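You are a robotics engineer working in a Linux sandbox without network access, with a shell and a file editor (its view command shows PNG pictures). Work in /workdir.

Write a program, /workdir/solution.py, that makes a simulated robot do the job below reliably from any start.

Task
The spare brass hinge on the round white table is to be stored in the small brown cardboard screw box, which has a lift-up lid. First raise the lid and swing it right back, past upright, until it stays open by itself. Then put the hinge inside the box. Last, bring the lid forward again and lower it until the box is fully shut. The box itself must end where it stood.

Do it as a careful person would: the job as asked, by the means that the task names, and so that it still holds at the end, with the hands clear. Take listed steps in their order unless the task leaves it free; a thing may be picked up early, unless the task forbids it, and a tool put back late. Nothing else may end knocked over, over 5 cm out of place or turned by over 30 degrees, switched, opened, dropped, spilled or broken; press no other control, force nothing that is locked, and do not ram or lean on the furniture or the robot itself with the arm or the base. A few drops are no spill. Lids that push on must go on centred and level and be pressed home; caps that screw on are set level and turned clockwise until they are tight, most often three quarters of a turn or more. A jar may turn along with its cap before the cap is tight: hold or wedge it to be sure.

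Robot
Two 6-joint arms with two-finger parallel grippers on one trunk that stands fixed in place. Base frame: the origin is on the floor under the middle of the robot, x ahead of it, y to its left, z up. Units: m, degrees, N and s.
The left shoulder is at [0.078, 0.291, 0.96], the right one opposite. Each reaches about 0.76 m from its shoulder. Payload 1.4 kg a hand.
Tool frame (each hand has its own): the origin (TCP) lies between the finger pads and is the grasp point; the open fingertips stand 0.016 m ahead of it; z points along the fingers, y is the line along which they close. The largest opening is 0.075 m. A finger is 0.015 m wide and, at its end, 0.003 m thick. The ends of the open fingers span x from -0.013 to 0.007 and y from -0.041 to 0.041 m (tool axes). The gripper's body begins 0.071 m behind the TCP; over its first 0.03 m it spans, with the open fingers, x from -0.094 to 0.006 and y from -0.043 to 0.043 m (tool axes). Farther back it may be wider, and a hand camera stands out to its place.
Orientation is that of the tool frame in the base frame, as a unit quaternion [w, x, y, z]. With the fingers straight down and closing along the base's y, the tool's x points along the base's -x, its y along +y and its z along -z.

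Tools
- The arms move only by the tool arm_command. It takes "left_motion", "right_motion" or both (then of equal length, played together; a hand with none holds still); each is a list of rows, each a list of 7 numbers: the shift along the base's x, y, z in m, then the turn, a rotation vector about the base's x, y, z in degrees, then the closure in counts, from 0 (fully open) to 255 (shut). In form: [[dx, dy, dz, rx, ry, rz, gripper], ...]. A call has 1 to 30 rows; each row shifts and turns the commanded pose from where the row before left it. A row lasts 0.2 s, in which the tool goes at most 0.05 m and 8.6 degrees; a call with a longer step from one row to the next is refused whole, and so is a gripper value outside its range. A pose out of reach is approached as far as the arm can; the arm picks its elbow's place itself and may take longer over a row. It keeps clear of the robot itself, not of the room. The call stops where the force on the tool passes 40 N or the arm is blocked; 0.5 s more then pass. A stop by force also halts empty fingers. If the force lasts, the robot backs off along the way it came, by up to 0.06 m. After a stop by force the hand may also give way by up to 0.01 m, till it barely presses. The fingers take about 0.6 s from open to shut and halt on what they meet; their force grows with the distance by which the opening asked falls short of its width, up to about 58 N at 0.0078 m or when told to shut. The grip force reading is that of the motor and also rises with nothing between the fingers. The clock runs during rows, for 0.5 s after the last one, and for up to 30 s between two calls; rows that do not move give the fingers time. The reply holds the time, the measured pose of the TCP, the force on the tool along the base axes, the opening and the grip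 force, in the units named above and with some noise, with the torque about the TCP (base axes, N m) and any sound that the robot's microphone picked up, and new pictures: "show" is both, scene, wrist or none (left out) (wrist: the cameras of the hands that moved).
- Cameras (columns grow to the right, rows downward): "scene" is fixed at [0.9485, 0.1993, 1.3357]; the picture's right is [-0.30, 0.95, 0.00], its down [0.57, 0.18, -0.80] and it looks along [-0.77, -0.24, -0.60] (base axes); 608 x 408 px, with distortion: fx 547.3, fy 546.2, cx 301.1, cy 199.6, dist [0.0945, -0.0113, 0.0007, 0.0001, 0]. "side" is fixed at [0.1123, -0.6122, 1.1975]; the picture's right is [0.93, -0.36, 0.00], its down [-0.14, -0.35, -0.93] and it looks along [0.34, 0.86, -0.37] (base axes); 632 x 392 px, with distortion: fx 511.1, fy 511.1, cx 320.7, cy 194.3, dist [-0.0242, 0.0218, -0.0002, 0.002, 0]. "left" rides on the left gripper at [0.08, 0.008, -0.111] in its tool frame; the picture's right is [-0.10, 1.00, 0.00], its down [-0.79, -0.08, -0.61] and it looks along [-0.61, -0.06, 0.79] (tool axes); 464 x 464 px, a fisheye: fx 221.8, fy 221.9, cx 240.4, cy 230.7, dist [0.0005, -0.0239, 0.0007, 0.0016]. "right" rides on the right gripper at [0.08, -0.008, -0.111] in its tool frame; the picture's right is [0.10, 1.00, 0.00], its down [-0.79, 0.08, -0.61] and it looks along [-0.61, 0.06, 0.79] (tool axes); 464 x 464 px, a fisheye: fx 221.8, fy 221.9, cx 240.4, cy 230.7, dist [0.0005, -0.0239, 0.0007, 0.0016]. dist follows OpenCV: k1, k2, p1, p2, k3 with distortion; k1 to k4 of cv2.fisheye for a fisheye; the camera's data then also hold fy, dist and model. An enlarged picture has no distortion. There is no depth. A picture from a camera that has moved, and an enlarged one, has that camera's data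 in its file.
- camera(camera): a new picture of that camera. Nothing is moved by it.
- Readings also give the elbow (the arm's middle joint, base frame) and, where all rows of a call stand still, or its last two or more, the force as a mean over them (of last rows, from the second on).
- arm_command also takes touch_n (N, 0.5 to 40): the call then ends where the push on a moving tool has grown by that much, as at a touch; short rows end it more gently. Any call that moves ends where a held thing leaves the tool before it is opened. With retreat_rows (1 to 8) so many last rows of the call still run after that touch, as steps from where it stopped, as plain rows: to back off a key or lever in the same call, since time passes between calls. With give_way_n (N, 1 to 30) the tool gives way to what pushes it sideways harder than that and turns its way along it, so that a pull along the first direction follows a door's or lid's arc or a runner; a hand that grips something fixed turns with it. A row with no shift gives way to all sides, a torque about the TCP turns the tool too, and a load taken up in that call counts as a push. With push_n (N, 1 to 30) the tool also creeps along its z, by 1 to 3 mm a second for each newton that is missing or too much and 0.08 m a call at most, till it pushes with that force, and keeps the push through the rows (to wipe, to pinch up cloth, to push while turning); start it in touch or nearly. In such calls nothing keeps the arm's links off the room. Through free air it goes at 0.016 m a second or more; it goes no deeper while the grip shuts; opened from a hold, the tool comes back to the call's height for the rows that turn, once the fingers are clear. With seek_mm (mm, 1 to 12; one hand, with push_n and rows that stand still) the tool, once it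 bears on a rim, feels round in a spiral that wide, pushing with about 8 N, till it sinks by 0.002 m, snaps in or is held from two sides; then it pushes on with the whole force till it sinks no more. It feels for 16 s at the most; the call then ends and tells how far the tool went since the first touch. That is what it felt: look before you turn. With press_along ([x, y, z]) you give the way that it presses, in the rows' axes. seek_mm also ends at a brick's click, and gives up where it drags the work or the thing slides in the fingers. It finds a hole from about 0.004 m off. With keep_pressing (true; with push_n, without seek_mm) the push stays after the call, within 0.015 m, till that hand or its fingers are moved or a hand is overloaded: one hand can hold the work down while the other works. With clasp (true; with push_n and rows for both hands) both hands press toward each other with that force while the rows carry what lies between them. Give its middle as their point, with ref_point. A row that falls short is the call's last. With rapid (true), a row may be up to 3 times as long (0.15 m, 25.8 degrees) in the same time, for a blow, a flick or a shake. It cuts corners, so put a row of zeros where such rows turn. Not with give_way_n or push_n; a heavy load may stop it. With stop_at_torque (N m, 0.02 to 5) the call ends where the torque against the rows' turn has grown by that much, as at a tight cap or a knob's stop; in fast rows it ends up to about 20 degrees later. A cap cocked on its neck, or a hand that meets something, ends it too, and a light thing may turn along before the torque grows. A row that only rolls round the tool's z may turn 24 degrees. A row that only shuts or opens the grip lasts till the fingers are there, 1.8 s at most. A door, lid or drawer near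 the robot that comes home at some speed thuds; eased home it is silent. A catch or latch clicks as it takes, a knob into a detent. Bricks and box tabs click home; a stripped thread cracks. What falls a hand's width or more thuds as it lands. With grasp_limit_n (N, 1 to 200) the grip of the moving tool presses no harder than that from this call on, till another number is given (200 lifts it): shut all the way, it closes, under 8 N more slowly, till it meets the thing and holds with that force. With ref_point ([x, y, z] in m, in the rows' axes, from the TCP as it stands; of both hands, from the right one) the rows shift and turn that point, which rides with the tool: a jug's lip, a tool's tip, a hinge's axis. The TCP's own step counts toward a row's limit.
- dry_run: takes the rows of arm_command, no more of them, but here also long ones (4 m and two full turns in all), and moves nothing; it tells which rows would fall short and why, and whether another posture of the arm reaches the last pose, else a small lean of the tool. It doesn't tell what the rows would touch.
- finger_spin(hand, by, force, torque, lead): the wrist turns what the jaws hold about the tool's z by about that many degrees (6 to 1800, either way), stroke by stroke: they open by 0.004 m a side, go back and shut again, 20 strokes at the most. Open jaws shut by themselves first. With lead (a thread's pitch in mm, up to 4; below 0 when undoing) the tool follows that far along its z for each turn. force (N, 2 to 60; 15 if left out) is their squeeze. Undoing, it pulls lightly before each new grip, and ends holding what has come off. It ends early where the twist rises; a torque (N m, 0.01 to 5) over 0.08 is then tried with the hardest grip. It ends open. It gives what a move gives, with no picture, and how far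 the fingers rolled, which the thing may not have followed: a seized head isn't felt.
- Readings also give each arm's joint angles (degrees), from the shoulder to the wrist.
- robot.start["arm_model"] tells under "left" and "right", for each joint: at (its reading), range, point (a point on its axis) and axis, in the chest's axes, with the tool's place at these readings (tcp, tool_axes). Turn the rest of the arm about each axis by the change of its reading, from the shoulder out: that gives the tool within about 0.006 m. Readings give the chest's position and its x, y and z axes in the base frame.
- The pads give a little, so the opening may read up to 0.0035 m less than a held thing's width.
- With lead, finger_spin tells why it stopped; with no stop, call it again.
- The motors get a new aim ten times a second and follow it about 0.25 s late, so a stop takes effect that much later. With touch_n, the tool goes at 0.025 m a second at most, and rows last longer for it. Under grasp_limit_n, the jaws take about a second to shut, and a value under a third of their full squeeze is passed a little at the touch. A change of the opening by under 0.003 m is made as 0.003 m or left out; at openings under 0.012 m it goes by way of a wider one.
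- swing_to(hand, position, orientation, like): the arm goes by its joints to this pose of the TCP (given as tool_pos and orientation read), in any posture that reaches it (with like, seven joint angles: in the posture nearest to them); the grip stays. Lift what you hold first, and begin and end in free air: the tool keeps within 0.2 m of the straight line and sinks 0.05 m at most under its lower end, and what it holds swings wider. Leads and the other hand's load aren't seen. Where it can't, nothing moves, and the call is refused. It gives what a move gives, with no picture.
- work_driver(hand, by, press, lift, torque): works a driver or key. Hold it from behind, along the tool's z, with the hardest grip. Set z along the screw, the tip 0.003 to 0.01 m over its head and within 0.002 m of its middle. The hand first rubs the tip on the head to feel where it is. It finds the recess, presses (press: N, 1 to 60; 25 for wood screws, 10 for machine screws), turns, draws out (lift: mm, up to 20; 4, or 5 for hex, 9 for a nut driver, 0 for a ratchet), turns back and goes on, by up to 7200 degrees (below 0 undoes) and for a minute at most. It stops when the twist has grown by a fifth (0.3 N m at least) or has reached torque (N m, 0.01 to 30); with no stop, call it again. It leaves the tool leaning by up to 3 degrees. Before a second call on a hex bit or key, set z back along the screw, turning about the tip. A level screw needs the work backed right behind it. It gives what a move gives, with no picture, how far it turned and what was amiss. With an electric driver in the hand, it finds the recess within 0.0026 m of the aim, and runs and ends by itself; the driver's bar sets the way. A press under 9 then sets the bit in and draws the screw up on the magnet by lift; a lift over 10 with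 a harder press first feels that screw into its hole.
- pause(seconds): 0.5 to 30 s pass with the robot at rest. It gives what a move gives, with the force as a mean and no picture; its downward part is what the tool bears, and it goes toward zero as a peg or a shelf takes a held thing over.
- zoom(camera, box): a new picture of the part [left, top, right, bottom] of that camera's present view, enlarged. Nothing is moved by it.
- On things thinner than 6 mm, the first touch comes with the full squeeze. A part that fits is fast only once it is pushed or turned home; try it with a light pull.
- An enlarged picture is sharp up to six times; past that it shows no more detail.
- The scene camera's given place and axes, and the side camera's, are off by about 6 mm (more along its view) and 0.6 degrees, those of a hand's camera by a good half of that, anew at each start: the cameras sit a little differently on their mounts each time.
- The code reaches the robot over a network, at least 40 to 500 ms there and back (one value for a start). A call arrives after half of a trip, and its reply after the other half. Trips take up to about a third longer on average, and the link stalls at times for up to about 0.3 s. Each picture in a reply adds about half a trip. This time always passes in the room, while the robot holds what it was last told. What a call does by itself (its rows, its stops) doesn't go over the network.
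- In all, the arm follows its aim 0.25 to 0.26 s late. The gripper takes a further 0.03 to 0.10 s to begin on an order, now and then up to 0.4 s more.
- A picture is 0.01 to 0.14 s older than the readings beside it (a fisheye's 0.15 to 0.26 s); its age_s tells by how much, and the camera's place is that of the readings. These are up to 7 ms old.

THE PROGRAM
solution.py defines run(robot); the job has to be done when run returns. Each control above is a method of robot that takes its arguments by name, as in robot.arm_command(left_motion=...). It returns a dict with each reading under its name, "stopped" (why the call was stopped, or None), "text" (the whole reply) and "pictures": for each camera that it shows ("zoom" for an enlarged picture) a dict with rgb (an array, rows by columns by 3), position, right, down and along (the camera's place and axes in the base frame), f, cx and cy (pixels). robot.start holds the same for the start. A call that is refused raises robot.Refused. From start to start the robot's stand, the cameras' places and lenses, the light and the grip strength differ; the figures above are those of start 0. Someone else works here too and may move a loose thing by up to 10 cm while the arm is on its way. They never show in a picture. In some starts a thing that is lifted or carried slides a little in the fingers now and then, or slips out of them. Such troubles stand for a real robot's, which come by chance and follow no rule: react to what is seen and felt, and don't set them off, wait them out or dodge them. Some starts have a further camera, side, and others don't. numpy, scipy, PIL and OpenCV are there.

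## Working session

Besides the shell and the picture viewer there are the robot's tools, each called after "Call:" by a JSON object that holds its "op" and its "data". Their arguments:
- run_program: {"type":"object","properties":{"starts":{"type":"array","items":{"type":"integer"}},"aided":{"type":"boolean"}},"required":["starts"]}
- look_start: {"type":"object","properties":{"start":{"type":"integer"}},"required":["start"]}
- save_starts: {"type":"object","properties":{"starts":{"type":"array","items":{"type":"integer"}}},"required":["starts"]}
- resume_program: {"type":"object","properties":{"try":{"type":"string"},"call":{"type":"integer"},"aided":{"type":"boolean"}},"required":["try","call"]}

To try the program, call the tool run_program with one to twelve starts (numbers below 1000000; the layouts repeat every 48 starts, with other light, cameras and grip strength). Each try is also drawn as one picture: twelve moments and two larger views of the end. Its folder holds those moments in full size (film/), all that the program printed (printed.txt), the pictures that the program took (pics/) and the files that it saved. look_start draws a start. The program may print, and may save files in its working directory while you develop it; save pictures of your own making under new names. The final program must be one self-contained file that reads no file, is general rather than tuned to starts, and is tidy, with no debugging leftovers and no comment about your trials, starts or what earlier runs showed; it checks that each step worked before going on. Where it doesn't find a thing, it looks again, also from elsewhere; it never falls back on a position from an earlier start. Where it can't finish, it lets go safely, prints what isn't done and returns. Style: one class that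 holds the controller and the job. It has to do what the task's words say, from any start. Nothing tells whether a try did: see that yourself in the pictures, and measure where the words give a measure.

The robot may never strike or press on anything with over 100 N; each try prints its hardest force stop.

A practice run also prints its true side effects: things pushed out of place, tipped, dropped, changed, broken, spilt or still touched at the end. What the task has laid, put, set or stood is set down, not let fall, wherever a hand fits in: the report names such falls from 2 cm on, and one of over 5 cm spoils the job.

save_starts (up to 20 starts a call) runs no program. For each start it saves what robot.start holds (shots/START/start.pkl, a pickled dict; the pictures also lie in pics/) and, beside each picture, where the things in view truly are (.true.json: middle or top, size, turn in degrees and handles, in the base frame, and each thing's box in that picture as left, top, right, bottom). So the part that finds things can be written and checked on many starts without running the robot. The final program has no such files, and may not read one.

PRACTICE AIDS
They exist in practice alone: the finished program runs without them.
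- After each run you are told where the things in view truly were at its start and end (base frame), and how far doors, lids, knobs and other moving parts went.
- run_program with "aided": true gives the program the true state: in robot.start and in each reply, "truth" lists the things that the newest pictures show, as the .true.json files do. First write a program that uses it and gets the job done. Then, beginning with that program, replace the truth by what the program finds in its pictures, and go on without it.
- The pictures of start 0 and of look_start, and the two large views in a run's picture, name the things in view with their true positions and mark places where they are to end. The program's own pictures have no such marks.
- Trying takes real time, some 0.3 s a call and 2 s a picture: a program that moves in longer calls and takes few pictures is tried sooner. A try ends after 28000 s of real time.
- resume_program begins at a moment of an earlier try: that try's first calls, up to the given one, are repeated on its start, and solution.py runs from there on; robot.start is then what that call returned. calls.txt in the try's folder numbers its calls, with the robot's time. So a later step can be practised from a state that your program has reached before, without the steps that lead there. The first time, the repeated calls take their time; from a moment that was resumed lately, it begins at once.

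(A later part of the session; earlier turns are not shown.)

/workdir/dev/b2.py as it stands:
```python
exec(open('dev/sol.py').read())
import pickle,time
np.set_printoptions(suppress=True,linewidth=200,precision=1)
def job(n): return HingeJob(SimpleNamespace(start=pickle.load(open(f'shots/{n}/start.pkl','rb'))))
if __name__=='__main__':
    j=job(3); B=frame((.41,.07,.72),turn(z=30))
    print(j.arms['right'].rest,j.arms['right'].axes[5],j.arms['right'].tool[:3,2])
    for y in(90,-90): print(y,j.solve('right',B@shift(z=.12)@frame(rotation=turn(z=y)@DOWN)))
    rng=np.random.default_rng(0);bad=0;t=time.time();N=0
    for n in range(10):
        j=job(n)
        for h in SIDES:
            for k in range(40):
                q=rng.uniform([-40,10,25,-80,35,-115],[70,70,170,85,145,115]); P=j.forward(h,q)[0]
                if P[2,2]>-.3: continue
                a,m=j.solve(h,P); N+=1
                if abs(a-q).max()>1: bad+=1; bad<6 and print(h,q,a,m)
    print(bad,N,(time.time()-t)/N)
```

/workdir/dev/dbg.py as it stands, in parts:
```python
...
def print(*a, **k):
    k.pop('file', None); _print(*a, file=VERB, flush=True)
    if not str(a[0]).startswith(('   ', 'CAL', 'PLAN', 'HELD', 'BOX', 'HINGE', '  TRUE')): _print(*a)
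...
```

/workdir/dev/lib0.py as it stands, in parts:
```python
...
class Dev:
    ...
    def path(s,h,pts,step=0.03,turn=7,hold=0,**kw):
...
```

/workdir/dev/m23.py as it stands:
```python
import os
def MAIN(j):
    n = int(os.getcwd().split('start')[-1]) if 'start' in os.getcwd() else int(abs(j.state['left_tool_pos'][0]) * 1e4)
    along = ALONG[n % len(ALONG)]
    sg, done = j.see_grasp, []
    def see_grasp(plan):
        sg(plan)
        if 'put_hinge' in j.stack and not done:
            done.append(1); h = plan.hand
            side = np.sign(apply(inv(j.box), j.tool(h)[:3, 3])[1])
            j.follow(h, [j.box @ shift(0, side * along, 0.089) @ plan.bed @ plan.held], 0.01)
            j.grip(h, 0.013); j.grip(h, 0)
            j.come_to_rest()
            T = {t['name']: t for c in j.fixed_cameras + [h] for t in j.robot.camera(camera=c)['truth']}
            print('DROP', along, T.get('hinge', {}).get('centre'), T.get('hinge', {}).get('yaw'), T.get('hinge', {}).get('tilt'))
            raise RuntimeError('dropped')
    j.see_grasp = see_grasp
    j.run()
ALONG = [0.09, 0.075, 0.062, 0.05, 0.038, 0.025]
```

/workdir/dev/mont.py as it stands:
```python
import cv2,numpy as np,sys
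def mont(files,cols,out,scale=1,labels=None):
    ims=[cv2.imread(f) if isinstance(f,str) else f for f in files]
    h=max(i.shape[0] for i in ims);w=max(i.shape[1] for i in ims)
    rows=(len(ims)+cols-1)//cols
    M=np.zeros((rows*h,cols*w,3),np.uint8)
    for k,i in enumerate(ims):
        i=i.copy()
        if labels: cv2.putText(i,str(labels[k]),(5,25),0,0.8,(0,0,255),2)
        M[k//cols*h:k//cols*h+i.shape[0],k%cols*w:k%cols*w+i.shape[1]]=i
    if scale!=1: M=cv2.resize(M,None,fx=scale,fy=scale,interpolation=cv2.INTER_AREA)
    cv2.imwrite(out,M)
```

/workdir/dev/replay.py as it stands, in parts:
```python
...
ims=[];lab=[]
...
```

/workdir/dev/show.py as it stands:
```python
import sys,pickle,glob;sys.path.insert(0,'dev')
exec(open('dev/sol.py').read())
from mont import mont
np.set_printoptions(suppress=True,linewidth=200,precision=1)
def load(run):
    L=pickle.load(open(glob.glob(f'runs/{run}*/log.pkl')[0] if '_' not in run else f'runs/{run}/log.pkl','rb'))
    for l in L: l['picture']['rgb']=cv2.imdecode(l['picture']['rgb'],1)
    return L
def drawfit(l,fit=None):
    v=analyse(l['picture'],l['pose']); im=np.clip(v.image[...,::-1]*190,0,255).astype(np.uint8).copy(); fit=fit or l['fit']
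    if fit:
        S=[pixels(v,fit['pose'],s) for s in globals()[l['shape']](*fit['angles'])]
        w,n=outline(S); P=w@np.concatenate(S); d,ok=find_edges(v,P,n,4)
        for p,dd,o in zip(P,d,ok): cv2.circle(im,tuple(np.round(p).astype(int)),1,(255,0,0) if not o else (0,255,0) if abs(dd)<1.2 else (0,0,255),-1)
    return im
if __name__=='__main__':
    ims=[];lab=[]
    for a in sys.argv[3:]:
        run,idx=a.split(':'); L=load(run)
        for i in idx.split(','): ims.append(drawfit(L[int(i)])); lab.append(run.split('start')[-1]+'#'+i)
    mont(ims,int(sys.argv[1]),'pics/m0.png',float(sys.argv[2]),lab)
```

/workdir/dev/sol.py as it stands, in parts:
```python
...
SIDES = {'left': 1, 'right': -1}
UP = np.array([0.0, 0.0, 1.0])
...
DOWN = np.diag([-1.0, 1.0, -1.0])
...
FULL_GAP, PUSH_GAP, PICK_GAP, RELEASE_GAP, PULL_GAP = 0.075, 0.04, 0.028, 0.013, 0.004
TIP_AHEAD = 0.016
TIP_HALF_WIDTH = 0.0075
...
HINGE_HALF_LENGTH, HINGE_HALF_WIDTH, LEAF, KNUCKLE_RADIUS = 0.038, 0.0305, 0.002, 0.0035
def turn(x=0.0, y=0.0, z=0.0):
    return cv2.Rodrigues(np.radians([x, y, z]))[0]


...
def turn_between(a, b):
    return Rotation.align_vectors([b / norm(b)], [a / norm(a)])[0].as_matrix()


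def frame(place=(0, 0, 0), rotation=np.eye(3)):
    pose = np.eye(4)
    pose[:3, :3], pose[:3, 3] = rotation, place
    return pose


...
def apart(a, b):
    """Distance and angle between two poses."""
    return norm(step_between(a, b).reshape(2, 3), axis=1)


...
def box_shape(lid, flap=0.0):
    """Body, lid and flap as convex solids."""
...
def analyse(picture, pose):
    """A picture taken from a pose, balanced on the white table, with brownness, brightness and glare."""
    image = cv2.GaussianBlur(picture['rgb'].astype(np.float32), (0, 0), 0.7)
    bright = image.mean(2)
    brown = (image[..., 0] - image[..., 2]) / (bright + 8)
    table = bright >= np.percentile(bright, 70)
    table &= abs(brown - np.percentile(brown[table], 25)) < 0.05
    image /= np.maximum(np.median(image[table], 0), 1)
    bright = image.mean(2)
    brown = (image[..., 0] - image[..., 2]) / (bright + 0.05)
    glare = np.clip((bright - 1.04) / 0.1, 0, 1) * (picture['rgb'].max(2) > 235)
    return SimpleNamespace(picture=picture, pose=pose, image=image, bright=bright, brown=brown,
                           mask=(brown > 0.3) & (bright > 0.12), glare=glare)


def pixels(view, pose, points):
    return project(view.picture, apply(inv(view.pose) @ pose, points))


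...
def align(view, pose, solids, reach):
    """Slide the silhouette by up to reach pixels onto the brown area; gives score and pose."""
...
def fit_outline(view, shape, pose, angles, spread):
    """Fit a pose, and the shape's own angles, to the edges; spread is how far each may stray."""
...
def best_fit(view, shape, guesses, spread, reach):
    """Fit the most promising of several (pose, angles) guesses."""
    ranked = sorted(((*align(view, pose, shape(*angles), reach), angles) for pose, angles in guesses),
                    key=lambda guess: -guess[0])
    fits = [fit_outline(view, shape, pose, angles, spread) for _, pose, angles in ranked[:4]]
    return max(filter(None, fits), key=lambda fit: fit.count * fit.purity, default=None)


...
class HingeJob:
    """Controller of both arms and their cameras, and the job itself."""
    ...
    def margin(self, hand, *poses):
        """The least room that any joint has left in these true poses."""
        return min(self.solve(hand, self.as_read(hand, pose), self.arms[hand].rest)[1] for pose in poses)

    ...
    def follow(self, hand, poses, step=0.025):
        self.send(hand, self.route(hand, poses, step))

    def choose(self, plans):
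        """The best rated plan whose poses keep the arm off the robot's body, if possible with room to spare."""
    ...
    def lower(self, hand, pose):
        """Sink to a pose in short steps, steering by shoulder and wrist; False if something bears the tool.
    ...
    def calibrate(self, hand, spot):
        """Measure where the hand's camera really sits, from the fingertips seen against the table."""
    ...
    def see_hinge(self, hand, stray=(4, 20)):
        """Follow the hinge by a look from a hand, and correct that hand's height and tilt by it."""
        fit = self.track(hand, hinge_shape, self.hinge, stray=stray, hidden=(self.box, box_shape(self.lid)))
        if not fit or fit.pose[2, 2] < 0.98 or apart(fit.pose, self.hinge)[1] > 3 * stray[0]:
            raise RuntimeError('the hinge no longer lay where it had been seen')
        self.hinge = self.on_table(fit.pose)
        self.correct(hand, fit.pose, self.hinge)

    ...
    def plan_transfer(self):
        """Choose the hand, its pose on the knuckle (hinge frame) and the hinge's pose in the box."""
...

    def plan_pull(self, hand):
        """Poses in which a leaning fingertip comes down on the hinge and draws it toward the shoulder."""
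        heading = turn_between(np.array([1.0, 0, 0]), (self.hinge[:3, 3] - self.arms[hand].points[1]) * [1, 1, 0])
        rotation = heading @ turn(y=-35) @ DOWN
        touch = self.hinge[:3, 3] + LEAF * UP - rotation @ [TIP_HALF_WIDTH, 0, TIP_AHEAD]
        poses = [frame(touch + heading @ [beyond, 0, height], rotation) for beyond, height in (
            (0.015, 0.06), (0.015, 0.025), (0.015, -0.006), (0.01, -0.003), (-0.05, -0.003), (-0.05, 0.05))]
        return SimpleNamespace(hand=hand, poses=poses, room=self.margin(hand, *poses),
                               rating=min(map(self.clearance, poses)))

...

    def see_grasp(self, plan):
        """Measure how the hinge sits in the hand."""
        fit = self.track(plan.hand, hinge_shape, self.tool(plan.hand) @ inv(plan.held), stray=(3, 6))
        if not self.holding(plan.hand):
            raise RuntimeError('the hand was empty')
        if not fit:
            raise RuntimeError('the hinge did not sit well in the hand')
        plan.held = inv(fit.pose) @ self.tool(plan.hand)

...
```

View /workdir/runs/035_start0/film.png

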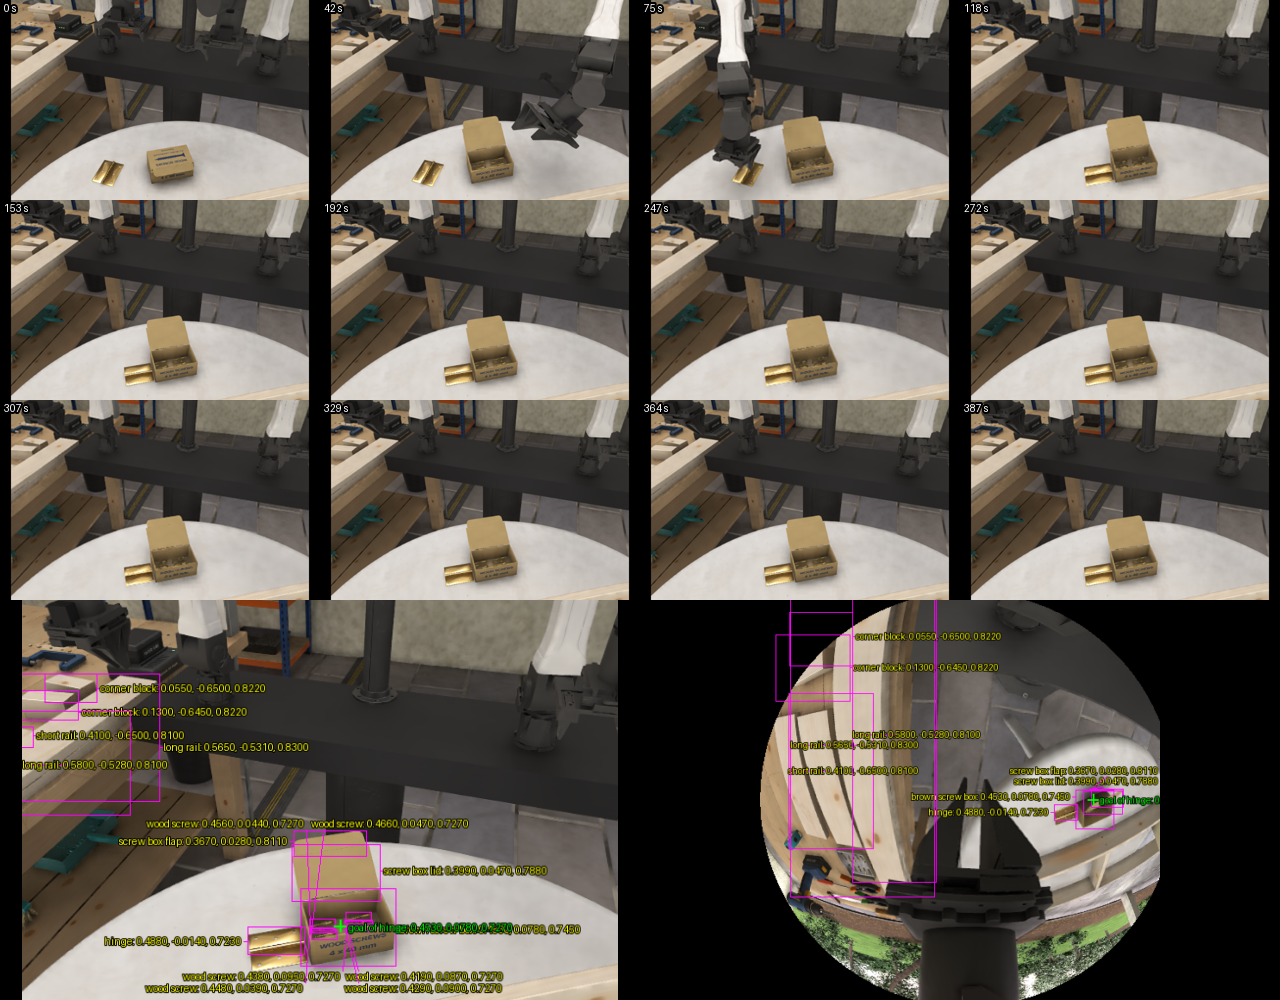

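```bash
cd /workdir; python3 - <<'E'
s=open('dev/sol.py').read()
a=s.index("    def plan_pull(self, hand):"); b=s.index("    def see_grasp(self, plan):")
new='''    def plan_pull(self, hand, aside):
        """Poses in which a leaning fingertip comes down on the hinge and draws it toward the shoulder and aside."""
        heading = turn_between(np.array([1.0, 0, 0]), (self.hinge[:3, 3] - self.arms[hand].points[1]) * [1, 1, 0])
        rotation = heading @ turn(y=-35) @ DOWN
        touch = self.hinge[:3, 3] + LEAF * UP - rotation @ [TIP_HALF_WIDTH, 0, TIP_AHEAD]
        poses = [frame(touch + heading @ place, rotation) for place in (
            (0.015, aside, 0.06), (0.015, aside, 0.025), (0.015, aside, -0.006), (0.01, aside, -0.003),
            (-0.05, 3 * aside, -0.003), (-0.05, 3 * aside, 0.05))]
        clearance = min(map(self.clearance, poses))
        return SimpleNamespace(hand=hand, aside=aside, poses=poses, rating=min(clearance, 0.03) - abs(aside) / 4,
                               room=min(self.margin(hand, *poses), 1000 * clearance))

    def draw_hinge_near(self):
        """Pull in a hinge that is too far off, or too close to the box, to be grasped."""
        plan = self.choose(self.plan_pull(hand, aside) for hand in SIDES for aside in (0, 0.012, -0.012))
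        if plan is None:
            raise RuntimeError('the hinge was out of reach')
        hand = plan.hand
        self.calibrate(hand, plan.poses[-1][:3, 3] - [0, 0, 0.07])
        self.arms[hand].gap = PULL_GAP
        for stage in (0, 1):
            self.follow(hand, [plan.poses[stage]], 0.015)
            self.see_hinge(hand)
            plan = self.plan_pull(hand, plan.aside)
        self.lower(hand, plan.poses[2])
        self.follow(hand, plan.poses[3:], 0.005)

'''
s=s[:a]+new+s[b:]
open('dev/sol.py','w').write(s)
E
cat > dev/r8.py <<'E'
import sys;sys.path.insert(0,'dev')
from b2 import *
HingeJob.choose=lambda s,plans: max((p for p in plans if p.room>0),key=lambda p:p.rating,default=None)
n=int(sys.argv[1]); b,f=[((.46,.07),30),((.375,-.205),-15),((.36,.02),30),((.41,.07),30)][n]
j=job(n); j.box=j.home=frame((*b,.72),turn(z=f)); out=[]
for (x,y,yaw) in((0,-.097,90),(0,-.105,90),(0,-.115,90),(0,-.09,0),(0.02,-.105,60),(-.03,-.105,120),(.075,-.04,90),(.07,-.07,0),(-.07,-.11,0),(-.05,-.1,60),(0,.097,90),(.07,0,90)):
    j.hinge=j.box@frame((x,y,0),turn(z=yaw)); P=j.plan_transfer()
    if P is None: Q=j.choose(j.plan_pull(h,a) for h in SIDES for a in (0,.012,-.012))
    out.append('%s '%((x,y,yaw),)+('X pull %s'%(Q and (Q.hand[0],Q.aside,round(Q.rating*1000),round(Q.room)),) if P is None else '%s%d r%d c%d'%(P.hand[0],round(np.degrees(np.arccos(-P.grasp[2,2]))),P.room,1000*j.clearance(P.poses[1]))))
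print(n,' | '.join(out))
E
for n in 0 1 2 3; do python3 dev/r8.py $n & done; wait
```

```text
2 (0, -0.097, 90) r30 r18 c18 | (0, -0.105, 90) r20 r16 c16 | (0, -0.115, 90) r10 r11 c11 | (0, -0.09, 0) l0 r5 c5 | (0.02, -0.105, 60) r30 r15 c15 | (-0.03, -0.105, 120) X pull ('r', -0.012, 15, 18) | (0.075, -0.04, 90) r0 r10 c10 | (0.07, -0.07, 0) l10 r1 c1 | (-0.07, -0.11, 0) l0 r12 c12 | (-0.05, -0.1, 60) r30 r3 c3 | (0, 0.097, 90) l30 r18 c18 | (0.07, 0, 90) r10 r6 c6
3 (0, -0.097, 90) r30 r18 c18 | (0, -0.105, 90) r20 r16 c16 | (0, -0.115, 90) r10 r11 c11 | (0, -0.09, 0) l10 r4 c4 | (0.02, -0.105, 60) r30 r15 c15 | (-0.03, -0.105, 120) X pull ('r', -0.012, 16, 19) | (0.075, -0.04, 90) l10 r8 c8 | (0.07, -0.07, 0) X pull ('r', -0.012, 6, 9) | (-0.07, -0.11, 0) l0 r12 c12 | (-0.05, -0.1, 60) r30 r3 c3 | (0, 0.097, 90) l30 r18 c18 | (0.07, 0, 90) l10 r6 c6
1 (0, -0.097, 90) r30 r18 c18 | (0, -0.105, 90) r20 r16 c16 | (0, -0.115, 90) r10 r11 c11 | (0, -0.09, 0) r0 r5 c5 | (0.02, -0.105, 60) r30 r15 c15 | (-0.03, -0.105, 120) r20 r7 c7 | (0.075, -0.04, 90) r0 r10 c10 | (0.07, -0.07, 0) X pull ('r', -0.012, 4, 7) | (-0.07, -0.11, 0) r10 r11 c11 | (-0.05, -0.1, 60) r30 r3 c3 | (0, 0.097, 90) l30 r18 c18 | (0.07, 0, 90) r10 r6 c6
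0 (0, -0.097, 90) X pull ('r', -0.012, 14, 17) | (0, -0.105, 90) X pull ('r', -0.012, 14, 17) | (0, -0.115, 90) X pull ('r', -0.012, 23, 26) | (0, -0.09, 0) r20 r5 c5 | (0.02, -0.105, 60) r30 r12 c15 | (-0.03, -0.105, 120) X pull ('r', -0.012, 14, 17) | (0.075, -0.04, 90) l20 r6 c6 | (0.07, -0.07, 0) X pull ('r', -0.012, 4, 7) | (-0.07, -0.11, 0) r0 r8 c8 | (-0.05, -0.1, 60) r30 r3 c3 | (0, 0.097, 90) l30 r18 c18 | (0.07, 0, 90) l10 r6 c6
```

```bash
cd /workdir; sed -i 's/^ALONG = .*/ALONG = [0.09, 0.075, 0.062, 0.08, 0.07]/' dev/m23.py; cat dev/sol.py dev/dbg.py dev/m23.py > solution.py
```

```text
(no output)
```

Call:
{"op": "run_program", "data": {"starts": [0,4,8,16], "aided": true}}

```text
start 0: the program ran to its end; ended at 346 s after 284 calls; force stops 0; side effects: none; picture: runs/036_start0/film.png
truly, at the start (base frame, m): screw box lid middle [0.458, 0.069, 0.771], turned to -0.0 degrees (shut 0.0, open 150.0); hinge middle [0.52, -0.076, 0.723], turned 90.0 degrees; brown screw box middle [0.46, 0.07, 0.745], turned 120.0 degrees; screw box flap middle [0.496, 0.091, 0.77], turned to 4.0 degrees (shut 90.0, open 0.0)
truly, at the end (base frame, m): screw box lid middle [0.454, 0.073, 0.771], turned to -0.0 degrees (shut 0.0, open 150.0); hinge middle [0.445, 0.068, 0.735], turned -148.0 degrees; brown screw box middle [0.456, 0.074, 0.745], turned 122.0 degrees; corner block middle [0.13, -0.645, 0.822], turned 98.0 degrees; short rail middle [0.41, -0.65, 0.81], turned -179.0 degrees; screw box flap middle [0.491, 0.096, 0.771], turned to 1.4 degrees (shut 90.0, open 0.0); long rail middle [0.565, -0.531, 0.83], turned 180.0 degrees; corner block middle [0.055, -0.65, 0.822], turned 85.0 degrees; long rail middle [0.58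, -0.528, 0.81], turned -180.0 degrees
truly, parts that move: screw box lid turns from 0 (shut) to 150 (open) degrees: -0 at the start, -0 to 148.7 on the way, -0 at the end; screw box flap turns from 90 (shut) to 0 (open) degrees: 4 at the start, 0.7 to 4 on the way, 1.4 at the end
STROKE left (70, 68) 21
LID 149.1
Setback: the hinge no longer lay where it had been seen.
DROP 0.09 [0.488, -0.013, 0.723] -150.0 0
Setback: dropped.
Setback: the hinge could not be grasped where it lay, and was pulled nearer.
STROKE left (70, 62) 15
LID -0.2
The hinge is in the shut box.

start 4: the program ran to its end; ended at 660 s after 490 calls; force stops 0; side effects: none; picture: runs/036_start4/film.png
truly, at the start (base frame, m): screw box lid middle [0.458, 0.069, 0.771], turned to -0.0 degrees (shut 0.0, open 150.0); hinge middle [0.52, -0.076, 0.723], turned 90.0 degrees; brown screw box middle [0.46, 0.07, 0.745], turned 120.0 degrees; screw box flap middle [0.496, 0.091, 0.77], turned to 4.0 degrees (shut 90.0, open 0.0)
truly, at the end (base frame, m): screw box lid middle [0.461, 0.064, 0.771], turned to 0.7 degrees (shut 0.0, open 150.0); hinge middle [0.451, 0.06, 0.735], turned -150.0 degrees; brown screw box middle [0.463, 0.065, 0.745], turned 120.0 degrees; long rail middle [0.565, -0.531, 0.83], turned 180.0 degrees; short rail middle [0.41, -0.65, 0.81], turned -179.0 degrees; corner block middle [0.13, -0.645, 0.822], turned 98.0 degrees; long rail middle [0.58, -0.528, 0.81], turned -180.0 degrees; screw box flap middle [0.499, 0.086, 0.772], turned to 1.5 degrees (shut 90.0, open 0.0); corner block middle [0.055, -0.65, 0.822], turned 85.0 degrees
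truly, parts that move: screw box lid turns from 0 (shut) to 150 (open) degrees: -0 at the start, -0 to 148.5 on the way, 0.7 at the end; screw box flap turns from 90 (shut) to 0 (open) degrees: 4 at the start, 0.7 to 4 on the way, 1.5 at the end
STROKE left (70, 68) 15
LID 149.3
Setback: a pose is beyond the reach of the right arm.
Setback: the right arm stopped: stopped in row 6 (right hand): the held thing left the tool; the commanded pose is now the measured one.
DROP 0.07 [0.488, -0.01, 0.723] -149.0 0
Setback: dropped.
Setback: the hinge could not be grasped where it lay, and was pulled nearer.
STROKE left (70, 62) 15
Setback: the box was not seen where it was expected.
STROKE left (70, 62) 16
Setback: the box was not seen where it was expected.
STROKE left (70, 62) 16
Setback: the box was not seen where it was expected.
STROKE left (70, 62) 16
Setback: the box was not seen where it was expected.
STROKE left (70, 62) 16
Setback: the box was not seen where it was expected.
STROKE left (70, 62) 16
Setback: the box was not seen where it was expected.
STROKE left (70, 62) 16
Setback: the box was not seen where it was expected.
STROKE left (70, 62) 16
LID -0.2
PUSH 90.0 left [-23.5 -23.5 -87.8] 51
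Setback: the box had been nudged and was pushed back.
The hinge is in the shut box.

start 8: the program ran to its end; ended at 356 s after 214 calls; force stops 0; side effects: none; picture: runs/036_start8/film.png
truly, at the start (base frame, m): screw box lid middle [0.458, 0.069, 0.771], turned to -0.0 degrees (shut 0.0, open 150.0); hinge middle [0.52, -0.076, 0.723], turned 90.0 degrees; brown screw box middle [0.46, 0.07, 0.745], turned 120.0 degrees; screw box flap middle [0.496, 0.091, 0.77], turned to 4.0 degrees (shut 90.0, open 0.0)
truly, at the end (base frame, m): screw box lid middle [0.451, 0.07, 0.771], turned to -0.0 degrees (shut 0.0, open 150.0); hinge middle [0.441, 0.065, 0.735], turned -150.0 degrees; brown screw box middle [0.453, 0.071, 0.745], turned 119.0 degrees; corner block middle [0.13, -0.645, 0.822], turned 98.0 degrees; long rail middle [0.565, -0.531, 0.83], turned 180.0 degrees; short rail middle [0.41, -0.65, 0.81], turned -179.0 degrees; screw box flap middle [0.489, 0.092, 0.771], turned to 1.5 degrees (shut 90.0, open 0.0); long rail middle [0.58, -0.528, 0.81], turned -180.0 degrees; corner block middle [0.055, -0.65, 0.822], turned 85.0 degrees
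truly, parts that move: screw box lid turns from 0 (shut) to 150 (open) degrees: -0 at the start, -0 to 148.3 on the way, -0 at the end; screw box flap turns from 90 (shut) to 0 (open) degrees: 4 at the start, 0.4 to 4 on the way, 1.5 at the end
STROKE left (70, 68) 17
LID 148.5
DROP 0.08 [0.485, -0.017, 0.723] -151.0 0
Setback: dropped.
STROKE left (70, 62) 14
LID -0.5
The hinge is in the shut box.

start 16: the program ran to its end; ended at 396 s after 251 calls; force stops 0; side effects: none; picture: runs/036_start16/film.png
truly, at the start (base frame, m): screw box lid middle [0.458, 0.069, 0.771], turned to -0.0 degrees (shut 0.0, open 150.0); hinge middle [0.52, -0.076, 0.723], turned 90.0 degrees; brown screw box middle [0.46, 0.07, 0.745], turned 120.0 degrees; screw box flap middle [0.496, 0.091, 0.77], turned to 4.0 degrees (shut 90.0, open 0.0)
truly, at the end (base frame, m): screw box lid middle [0.453, 0.074, 0.771], turned to -0.0 degrees (shut 0.0, open 150.0); hinge middle [0.444, 0.07, 0.735], turned -148.0 degrees; brown screw box middle [0.456, 0.076, 0.745], turned 122.0 degrees; corner block middle [0.13, -0.645, 0.822], turned 98.0 degrees; long rail middle [0.565, -0.531, 0.83], turned 180.0 degrees; short rail middle [0.41, -0.65, 0.81], turned -179.0 degrees; screw box flap middle [0.491, 0.097, 0.771], turned to 1.4 degrees (shut 90.0, open 0.0); long rail middle [0.58, -0.528, 0.81], turned -180.0 degrees; corner block middle [0.055, -0.65, 0.822], turned 85.0 degrees
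truly, parts that move: screw box lid turns from 0 (shut) to 150 (open) degrees: -0 at the start, -0 to 147.2 on the way, -0 at the end; screw box flap turns from 90 (shut) to 0 (open) degrees: 4 at the start, 0.3 to 4 on the way, 1.4 at the end
STROKE left (70, 68) 17
LID 148.6
DROP 0.075 [0.496, -0.012, 0.723] -149.0 0
Setback: dropped.
Setback: the hinge could not be grasped where it lay, and was pulled nearer.
STROKE left (70, 68) 12
LID -0.2
The hinge is in the shut box.
```

```bash
cd /workdir; grep -n "fit#\|Setback\|STROKE\|^BOX\|TRUE\|FAIL" runs/036_start4/verbose.txt | cut -c1-150 | sed -n '8,28p'; echo ...; grep -n "fit#\|Setback\|STROKE\|^BOX\|TRUE\|FAIL" runs/036_start4/verbose.txt | cut -c1-150 | awk '/STROKE left \(70, 62\)/{c++} c>=1&&c<=2 || c>=7' | head -40
```

```text
22:   fit#5 box n=111 share 0.82 purity 0.97 [149.3]
25:  TRUE  lid [147.8] [0.8] box [[0.459, 0.069, 0.745], 121.0, 0] hinge [[0.52, -0.076, 0.723], 90.0, 0]
27:  TRUE let go lid [147.8] [0.8] box [[0.459, 0.069, 0.745], 121.0, 0] hinge [[0.52, -0.076, 0.723], 90.0, 0]
28:   fit#6 box n=119 share 0.63 purity 0.89 [147.4]
29:BOX [0.446, 0.069, 0.71] yaw 31.1 147.4 scene off [3.2 0.6]
30:   fit#7 box n=124 share 0.64 purity 0.88 [147.3]
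31:   fit#8 hinge n=206 share 0.97 purity 0.98 []
32:   fit#9 hinge n=57 share 0.24 purity 0.84 []
40:   fit#10 box n=152 share 0.87 purity 0.97 [148.1]
45:   FAIL pick_hinge a pose is beyond the reach of the right arm
46:Setback: a pose is beyond the reach of the right arm.
49:  TRUE let go lid [147.8] [0.8] box [[0.459, 0.069, 0.745], 121.0, 0] hinge [[0.52, -0.076, 0.723], 90.0, 0]
50:   fit#12 box n=121 share 0.64 purity 0.91 [147.1]
51:BOX [0.446, 0.069, 0.71] yaw 31.1 147.1 scene off [3.2 0.6]
52:   fit#13 box n=125 share 0.65 purity 0.89 [147.4]
53:   fit#14 hinge n=205 share 0.97 purity 0.97 []
54:   fit#15 hinge n=72 share 0.31 purity 0.91 []
60:   fit#16 box n=161 share 0.91 purity 0.91 [148.2]
65:   fit#18 hinge n=158 share 0.83 purity 0.98 []
68:   fit#19 hinge n=197 share 0.90 purity 0.98 []
71:   fit#20 hinge n=180 share 0.88 purity 0.95 []
...
220:STROKE left (70, 62) 15
223:   fit#61 box n=94 share 0.68 purity 1.00 [148.6]
227:   fit#62 box n=52 share 0.31 purity 0.75 [148.4]
228:   FAIL swing_lid the box was not seen where it was expected
229:Setback: the box was not seen where it was expected.
233:  TRUE let go lid [148.5] [0.9] box [[0.451, 0.082, 0.745], 120.0, 0] hinge [[0.439, 0.077, 0.735], -150.0, 0]
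234:   fit#63 box n=124 share 0.66 purity 0.89 [147.3]
235:BOX [0.438, 0.082, 0.71] yaw 30.3 147.3 scene off [16.2  0.2]
237:STROKE left (70, 62) 16
240:   fit#64 box n=99 share 0.69 purity 0.98 [148.4]
244:   fit#65 box n=36 share 0.21 purity 0.60 [152.5]
245:   FAIL swing_lid the box was not seen where it was expected
246:Setback: the box was not seen where it was expected.
250:  TRUE let go lid [148.5] [0.9] box [[0.451, 0.082, 0.745], 120.0, 0] hinge [[0.439, 0.077, 0.735], -150.0, 0]
251:   fit#66 box n=124 share 0.66 purity 0.89 [147.3]
252:BOX [0.438, 0.082, 0.71] yaw 30.3 147.3 scene off [16.4  0.2]
324:STROKE left (70, 62) 16
327:   fit#79 box n=101 share 0.71 purity 1.00 [148.6]
331:   fit#80 box n=47 share 0.28 purity 0.73 [148.8]
332:   FAIL swing_lid the box was not seen where it was expected
333:Setback: the box was not seen where it was expected.
337:  TRUE let go lid [148.5] [0.9] box [[0.451, 0.082, 0.745], 120.0, 0] hinge [[0.439, 0.077, 0.735], -150.0, 0]
338:   fit#81 box n=127 share 0.68 purity 0.92 [147.5]
339:BOX [0.438, 0.082, 0.71] yaw 30.3 147.5 scene off [16.   0.2]
341:STROKE left (70, 62) 16
344:   fit#82 box n=100 share 0.70 purity 1.00 [148.6]
348:   fit#83 box n=92 share 0.51 purity 0.88 [147.9]
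356:   fit#84 box n=71 share 0.97 purity 1.00 [-0.2]
359:  TRUE  lid [-0.0] [1.5] box [[0.454, 0.078, 0.745], 121.0, 0] hinge [[0.441, 0.073, 0.735], -149.0, 0]
361:  TRUE let go lid [-0.0] [1.5] box [[0.454, 0.078, 0.745], 121.0, 0] hinge [[0.441, 0.073, 0.735], -149.0, 0]
362:   fit#85 box n=97 share 1.00 purity 1.00 [-0.4]
363:BOX [0.443, 0.077, 0.71] yaw 31.5 -0.4 scene off [9.6 1. ]
368:   fit#86 box n=163 share 0.93 purity 0.99 [-0.5]
374:Setback: the box had been nudged and was pushed back.
377:  TRUE let go lid [0.7] [1.5] box [[0.463, 0.065, 0.745], 120.0, 0] hinge [[0.451, 0.06, 0.735], -150.0, 0]
378:   fit#87 box n=98 share 1.00 purity 1.00 [0.2]
379:BOX [0.453, 0.065, 0.71] yaw 30.8 0.2 scene off [6.7 0.3]
```

```bash
cd /workdir; python3 dev/show.py 3 0.8 036_start4:61,62,65,80,83,16; sed -n 36,46p runs/036_start4/verbose.txt | cut -c1-200; sed -n 220,228p runs/036_start4/verbose.txt | cut -c1-200
```

```text
   go r t=59 [ -68.9 -166.7  150. ] err [-1.3  0.1 -0.2] [-0.1  0.3 -0. ] lag [ 0.1  0.8 -0.6  0.2  0.1 -0.3] Fz -1.5 gap 0.0749
   go r t=62 [ -73.6 -206.4  150. ] err [-1.4  0.2 -1. ] [ 0.1  0.2 -0. ] lag [-0.2  0.9 -1.1  0.6 -0.3 -0.3] Fz -0.4 gap 0.0749
CAL right [ 3.7 -0.8 -0.4]
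   go r t=69 [ -4.8   2.1 138. ] err [-1.6 -1.2 -0.4] [ 0.   0.4 -0.1] lag [ 0.3 -0.6  0.3 -0.6 -0.2 -0.3] Fz 0.2 gap 0.0749
   fit#10 box n=152 share 0.87 purity 0.97 [148.1]
   corr right [-10.5  12.7  -5.7] [-0.7 -3.   2.6] tot [-15.6   5.5  -5.7] [ 1.  -2.9  2.6]
   BRASS False
   keep#11
   go r t=70 [ -17.4 -173.6   98.6] err [  0.4 187.4  33.2] [-18.9 -10.3 122.1] lag [ 0.3 -0.6  0.2 -0.6 -0.2 -0.3] Fz -0.3 gap 0.0749
   FAIL pick_hinge a pose is beyond the reach of the right arm
Setback: a pose is beyond the reach of the right arm.
STROKE left (70, 62) 15
CAL left [ 4.9 -4.3 -3.7]
   go l t=410 [-95.9 108.5 130. ] err [-3.4 -0.6 -3. ] [0.1 0.5 0.5] lag [-0.5 -0.2 -0.4  1.9 -1.1 -1.1] Fz 3.5 gap 0.0749
   fit#61 box n=94 share 0.68 purity 1.00 [148.6]
   corr left [-6.5 -0.1  0.8] [0.6 1.  0.7] tot [-19.1   0.8  -1.6] [-0.8 -0.3  1.2]
   go l t=413 [-96.   78.5  99. ] err [-0.6 -2.1 -3.5] [-0.3  0.3  0.3] lag [-0.2 -1.  -0.4  1.9 -0.1 -0.8] Fz 4.3 gap 0.0749
   go l t=414 [-95.7  79.8 101.1] err [ 0.6 -2.9 -1.5] [-0.3 -0.   0.5] lag [-0.7 -1.8  0.3  2.3 -0.9 -1.3] Fz -3.5 gap 0.0749
   fit#62 box n=52 share 0.31 purity 0.75 [148.4]
   FAIL swing_lid the box was not seen where it was expected
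```

View /workdir/pics/m0.png

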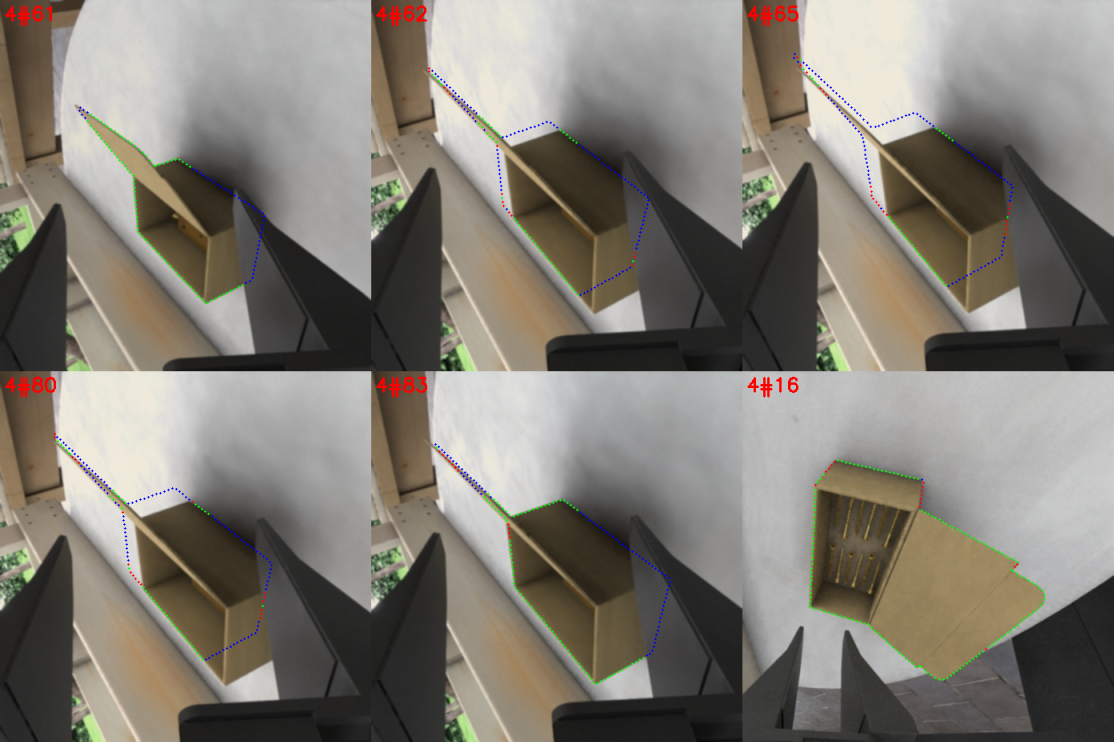

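```bash
cd /workdir; cat dev/replay.py; cat > dev/g1.py <<'E'
import sys; sys.argv=sys.argv[:1]
exec(open('dev/show.py').read().split("if __name__")[0])
L=load('036_start4'); ims=[]
for i in (62,65,80):
    l=L[i]; v=analyse(l['picture'],l['pose']); pose,ang=l['guesses'][0]
    sc,p=align(v,pose,box_shape(*ang),l['reach'])
    print(i,l['reach'],(pixels(v,p,np.zeros((1,3)))-pixels(v,pose,np.zeros((1,3)))), v.glare.mean())
    f=fit_outline(v,box_shape,pose,ang,l['spread']); print('  unslid',f.count,f.share,f.purity)
    im=np.zeros(v.brown.shape+(3,),np.uint8); im[...,2]=v.mask*255; im[...,1]=(v.glare>.5)*255; im[...,0]=(v.bright<.25)*255; ims.append(im)
mont(ims,3,'pics/m0.png',0.7,['a','b','c'])
E
python3 dev/g1.py
```

```text
import sys;sys.path.insert(0,'dev')
from show import *
# replay RUN:i,j -> refit with the current code
ims=[];lab=[]
for a in sys.argv[3:]:
    run,idx=a.split(':'); L=load(run)
    for i in idx.split(','):
        l=L[int(i)]; v=analyse(l['picture'],l['pose']); f=best_fit(v,globals()[l['shape']],l['guesses'],l['spread'],l['reach'])
        print(run,i,f and (f.count,round(f.share,2),round(f.purity,2),f.pose[:3,3]*1000,turn_vector(f.pose),f.angles))
        ims.append(drawfit(l,f and vars(f))); lab.append(run.split('start')[-1]+'#'+i)
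mont(ims,int(sys.argv[1]),'pics/m0.png',float(sys.argv[2]),lab)
62 26 [[-24.1 -25.6]] 0.120583296
  unslid 92 0.5111111111111111 0.8598130841121495
65 28 [[-26.  -27.5]] 0.13844791
  unslid 91 0.5055555555555555 0.9191919191919192
80 26 [[-24.1 -25.6]] 0.13503683
  unslid 86 0.48044692737430167 0.8269230769230769
```

View /workdir/pics/m0.png

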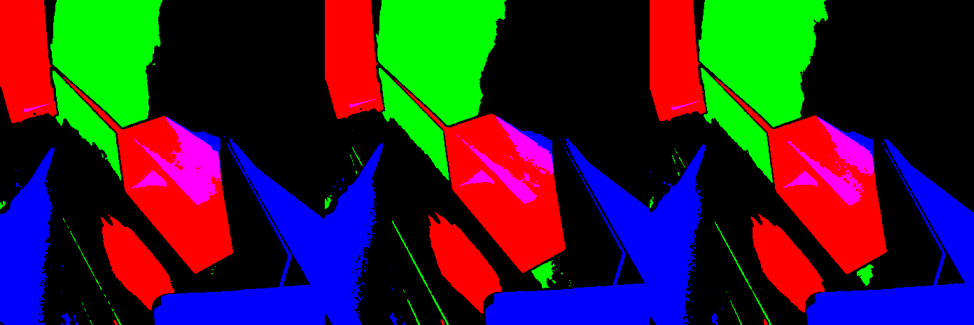

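```bash
cd /workdir; nproc; python3 - <<'E'
s=open('dev/sol.py').read()
s=s.replace('''    glare = np.clip((bright - 1.04) / 0.1, 0, 1) * (picture['rgb'].max(2) > 235)
''','''    glare = np.clip((bright - 1.04) / 0.1, 0, 1) * (picture['rgb'].max(2) > 235)
    patches = cv2.connectedComponents(np.pad(glare > 0.3, 1, constant_values=True).astype(np.uint8))[1]
    glare[patches[1:-1, 1:-1] == patches[0, 0]] = 0  # what runs out of the picture is well lit table
''')
s=s.replace('''    """Fit the most promising of several (pose, angles) guesses."""
''','''    """Fit the most promising of several (pose, angles) guesses."""
    if shape is box_shape:  # only brass shines
        view = SimpleNamespace(**{**vars(view), 'glare': np.zeros_like(view.glare)})
''')
open('dev/sol.py','w').write(s)
E
cat > dev/reg.py <<'E'
import sys,os; args=sys.argv[1:]; sys.argv=sys.argv[:1]
os.environ['OMP_NUM_THREADS']='1'; os.environ['OPENBLAS_NUM_THREADS']='1'
exec(open('dev/show.py').read().split("if __name__")[0])
cv2.setNumThreads(1)
from multiprocessing import Pool
def one(run):
    out=[]
    try: L=load(run)
    except Exception: return out
    for i,l in enumerate(L):
        if 'guesses' not in l or len(l['guesses'])>10: continue
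        v=analyse(l['picture'],l['pose']); f=best_fit(v,globals()[l['shape']],l['guesses'],l['spread'],l['reach']); o=l['fit']
        ok=lambda s,p: s>0.35 and p>0.65
        a=o and (round(o['share'],2),round(o['purity'],2)); b=f and (round(f.share,2),round(f.purity,2))
        d=apart(o['pose'],f.pose)*[1000,1] if o and f else np.zeros(2)
        out.append((run,i,l['shape'][:3],l['tag'][-1:],a and tuple(map(float,a)),b and tuple(map(float,b)),d,bool(a and ok(*a)),bool(b and ok(*b))))
    return out
runs=[os.path.basename(r) for r in sorted(glob.glob('runs/0*_start*')) if int(os.path.basename(r)[:3])>=int(args[0])]
with Pool(int(os.cpu_count())) as p: R=sum(p.map(one,runs,1),[])
pickle.dump(R,open('dev/reg.pkl','wb'))
print(len(R),'old ok',sum(r[7] for r in R),'new ok',sum(r[8] for r in R))
for r in R:
    if r[7]!=r[8] or (r[8] and (r[6][0]>2.5 or r[4][0]-r[5][0]>0.1)): print(*r[:7])
E
time python3 dev/reg.py 20
```

```text
2
1097 old ok 1075 new ok 1082
022_start21 20 box ['swing_lid'] (0.4, 0.81) (0.51, 0.98) [2.7 1.7]
036_start4 62 box ['swing_lid'] (0.31, 0.75) (0.67, 0.98) [21.8  4.7]
036_start4 65 box ['swing_lid'] (0.21, 0.6) (0.66, 0.98) [26.4  3.3]
036_start4 68 box ['swing_lid'] (0.29, 0.72) (0.66, 0.98) [24.1  5. ]
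036_start4 71 box ['swing_lid'] (0.25, 0.66) (0.67, 0.99) [31.5  5.2]
036_start4 74 box ['swing_lid'] (0.22, 0.63) (0.64, 0.98) [28.2  3.5]
036_start4 77 box ['swing_lid'] (0.27, 0.68) (0.66, 0.98) [31.6  4.9]
036_start4 80 box ['swing_lid'] (0.28, 0.73) (0.67, 0.99) [27.3  4. ]
036_start4 83 box ['swing_lid'] (0.51, 0.88) (0.64, 0.98) [2.8 2.1]
real	0m55.979s
user	1m43.545s
sys	0m1.243s
```

```bash
cd /workdir; python3 - <<'E'
import pickle
R=pickle.load(open('dev/reg.pkl','rb'))
for r in R:
    if not r[8] or r[5][0]<0.48 or r[5][1]<0.78: print(*r[:4],r[5],r[8])
E
```

```text
022_start19 18 box ['put_hinge'] (0.41, 0.98) True
022_start47 3 box ['swing_lid'] (0.71, 0.77) True
022_start47 9 hin ['pick_hinge'] (0.01, 0.67) False
022_start51 9 hin ['pick_hinge'] (0.52, 0.76) True
024_start16 13 hin ['pick_hinge'] (0.02, 0.5) False
024_start21 21 box ['swing_lid'] (0.47, 0.95) True
029_start8 8 hin ['draw_hinge_near'] (0.06, 0.33) False
030_start8 18 box ['put_hinge'] (0.47, 0.92) True
031_start12 7 hin ['draw_hinge_near'] (0.21, 0.64) False
031_start17 3 box ['swing_lid'] (0.58, 0.64) False
031_start17 7 box ['swing_lid'] (0.6, 0.66) True
031_start17 8 box ['swing_lid'] (0.64, 0.74) True
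032_start2 20 hin ['pick_hinge'] (0.01, 0.5) False
032_start3 13 hin ['pick_hinge'] (0.02, 0.5) False
032_start5 12 hin ['pick_hinge'] (0.01, 0.6) False
033_start32 15 hin ['pick_hinge'] (0.03, 0.6) False
033_start33 14 hin ['pick_hinge'] (0.01, 0.38) False
033_start35 10 hin ['pick_hinge'] (0.0, 0.25) False
035_start1 43 box ['swing_lid'] (0.46, 0.93) True
035_start2 11 hin ['pick_hinge'] (0.16, 0.97) False
036_start0 17 hin ['pick_hinge'] (0.03, 0.55) False
036_start0 26 hin ['pick_hinge'] (0.76, 0.76) True
036_start0 39 hin ['draw_hinge_near'] (0.6, 0.76) True
036_start0 40 hin ['draw_hinge_near'] (0.58, 0.75) True
036_start8 9 box ['find_box'] (0.63, 0.73) True
036_start8 10 box ['find_hinge'] (0.0, 0.0) False
036_start8 22 box ['find_hinge'] (0.11, 0.74) False
036_start8 29 hin ['see_grasp'] (0.43, 0.8) True
```

```bash
cd /workdir; python3 dev/replay.py 4 0.7 031_start17:3,7,8 022_start47:3 022_start51:9 036_start0:39 036_start8:9,10,22,29 022_start19:18 035_start1:43
```

```text
031_start17 3 (np.int64(93), np.float64(0.58), np.float64(0.64), array([ 375.3, -206. ,  712.8]), array([  0.1,   0.5, -11. ]), array([2.]))
031_start17 7 (np.int64(96), np.float64(0.6), np.float64(0.66), array([ 375.1, -205.7,  712.6]), array([  0.1,   0.5, -11.1]), array([2.]))
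031_start17 8 (np.int64(120), np.float64(0.64), np.float64(0.74), array([ 384.8, -206. ,  718.5]), array([ -0.2,   1.6, -13.7]), array([3.7]))
022_start47 3 (np.int64(130), np.float64(0.71), np.float64(0.77), array([406.5,  74.1, 719.2]), array([-0.5,  1.9, 27.5]), array([1.5]))
022_start51 9 (np.int64(86), np.float64(0.52), np.float64(0.76), array([475.5, -80.4, 693.1]), array([-0.8, -2.1, -0.1]), array([], dtype=float64))
036_start0 39 (np.int64(68), np.float64(0.6), np.float64(0.76), array([507.5,  -2.3, 724.4]), array([  0.2,   1. , 119.8]), array([], dtype=float64))
036_start8 9 (np.int64(132), np.float64(0.63), np.float64(0.73), array([456.5,  67.5, 715.6]), array([-0.5, -0.4, 30.7]), array([147.]))
036_start8 10 (np.int64(0), np.float64(0.0), np.float64(0.0), array([415.5,  63.5, 700.6]), array([-0.4,  2. , 32.7]), array([147.]))
036_start8 22 (np.int64(14), np.float64(0.11), np.float64(0.74), array([472.3,  42.8, 679.3]), array([-1.9,  0.1, 25.8]), array([149.1]))
036_start8 29 (np.int64(78), np.float64(0.43), np.float64(0.8), array([496.5, -18.7, 753.1]), array([  5.2,  -2.9, 115.8]), array([], dtype=float64))
022_start19 18 (np.int64(57), np.float64(0.41), np.float64(0.98), array([398.2, 106.8, 728.4]), array([ 3.9, -0.6, 24.6]), array([143.4]))
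035_start1 43 (np.int64(81), np.float64(0.46), np.float64(0.93), array([ 376.3, -184.6,  715. ]), array([  0. ,   0.4, -15.7]), array([143.6]))
```

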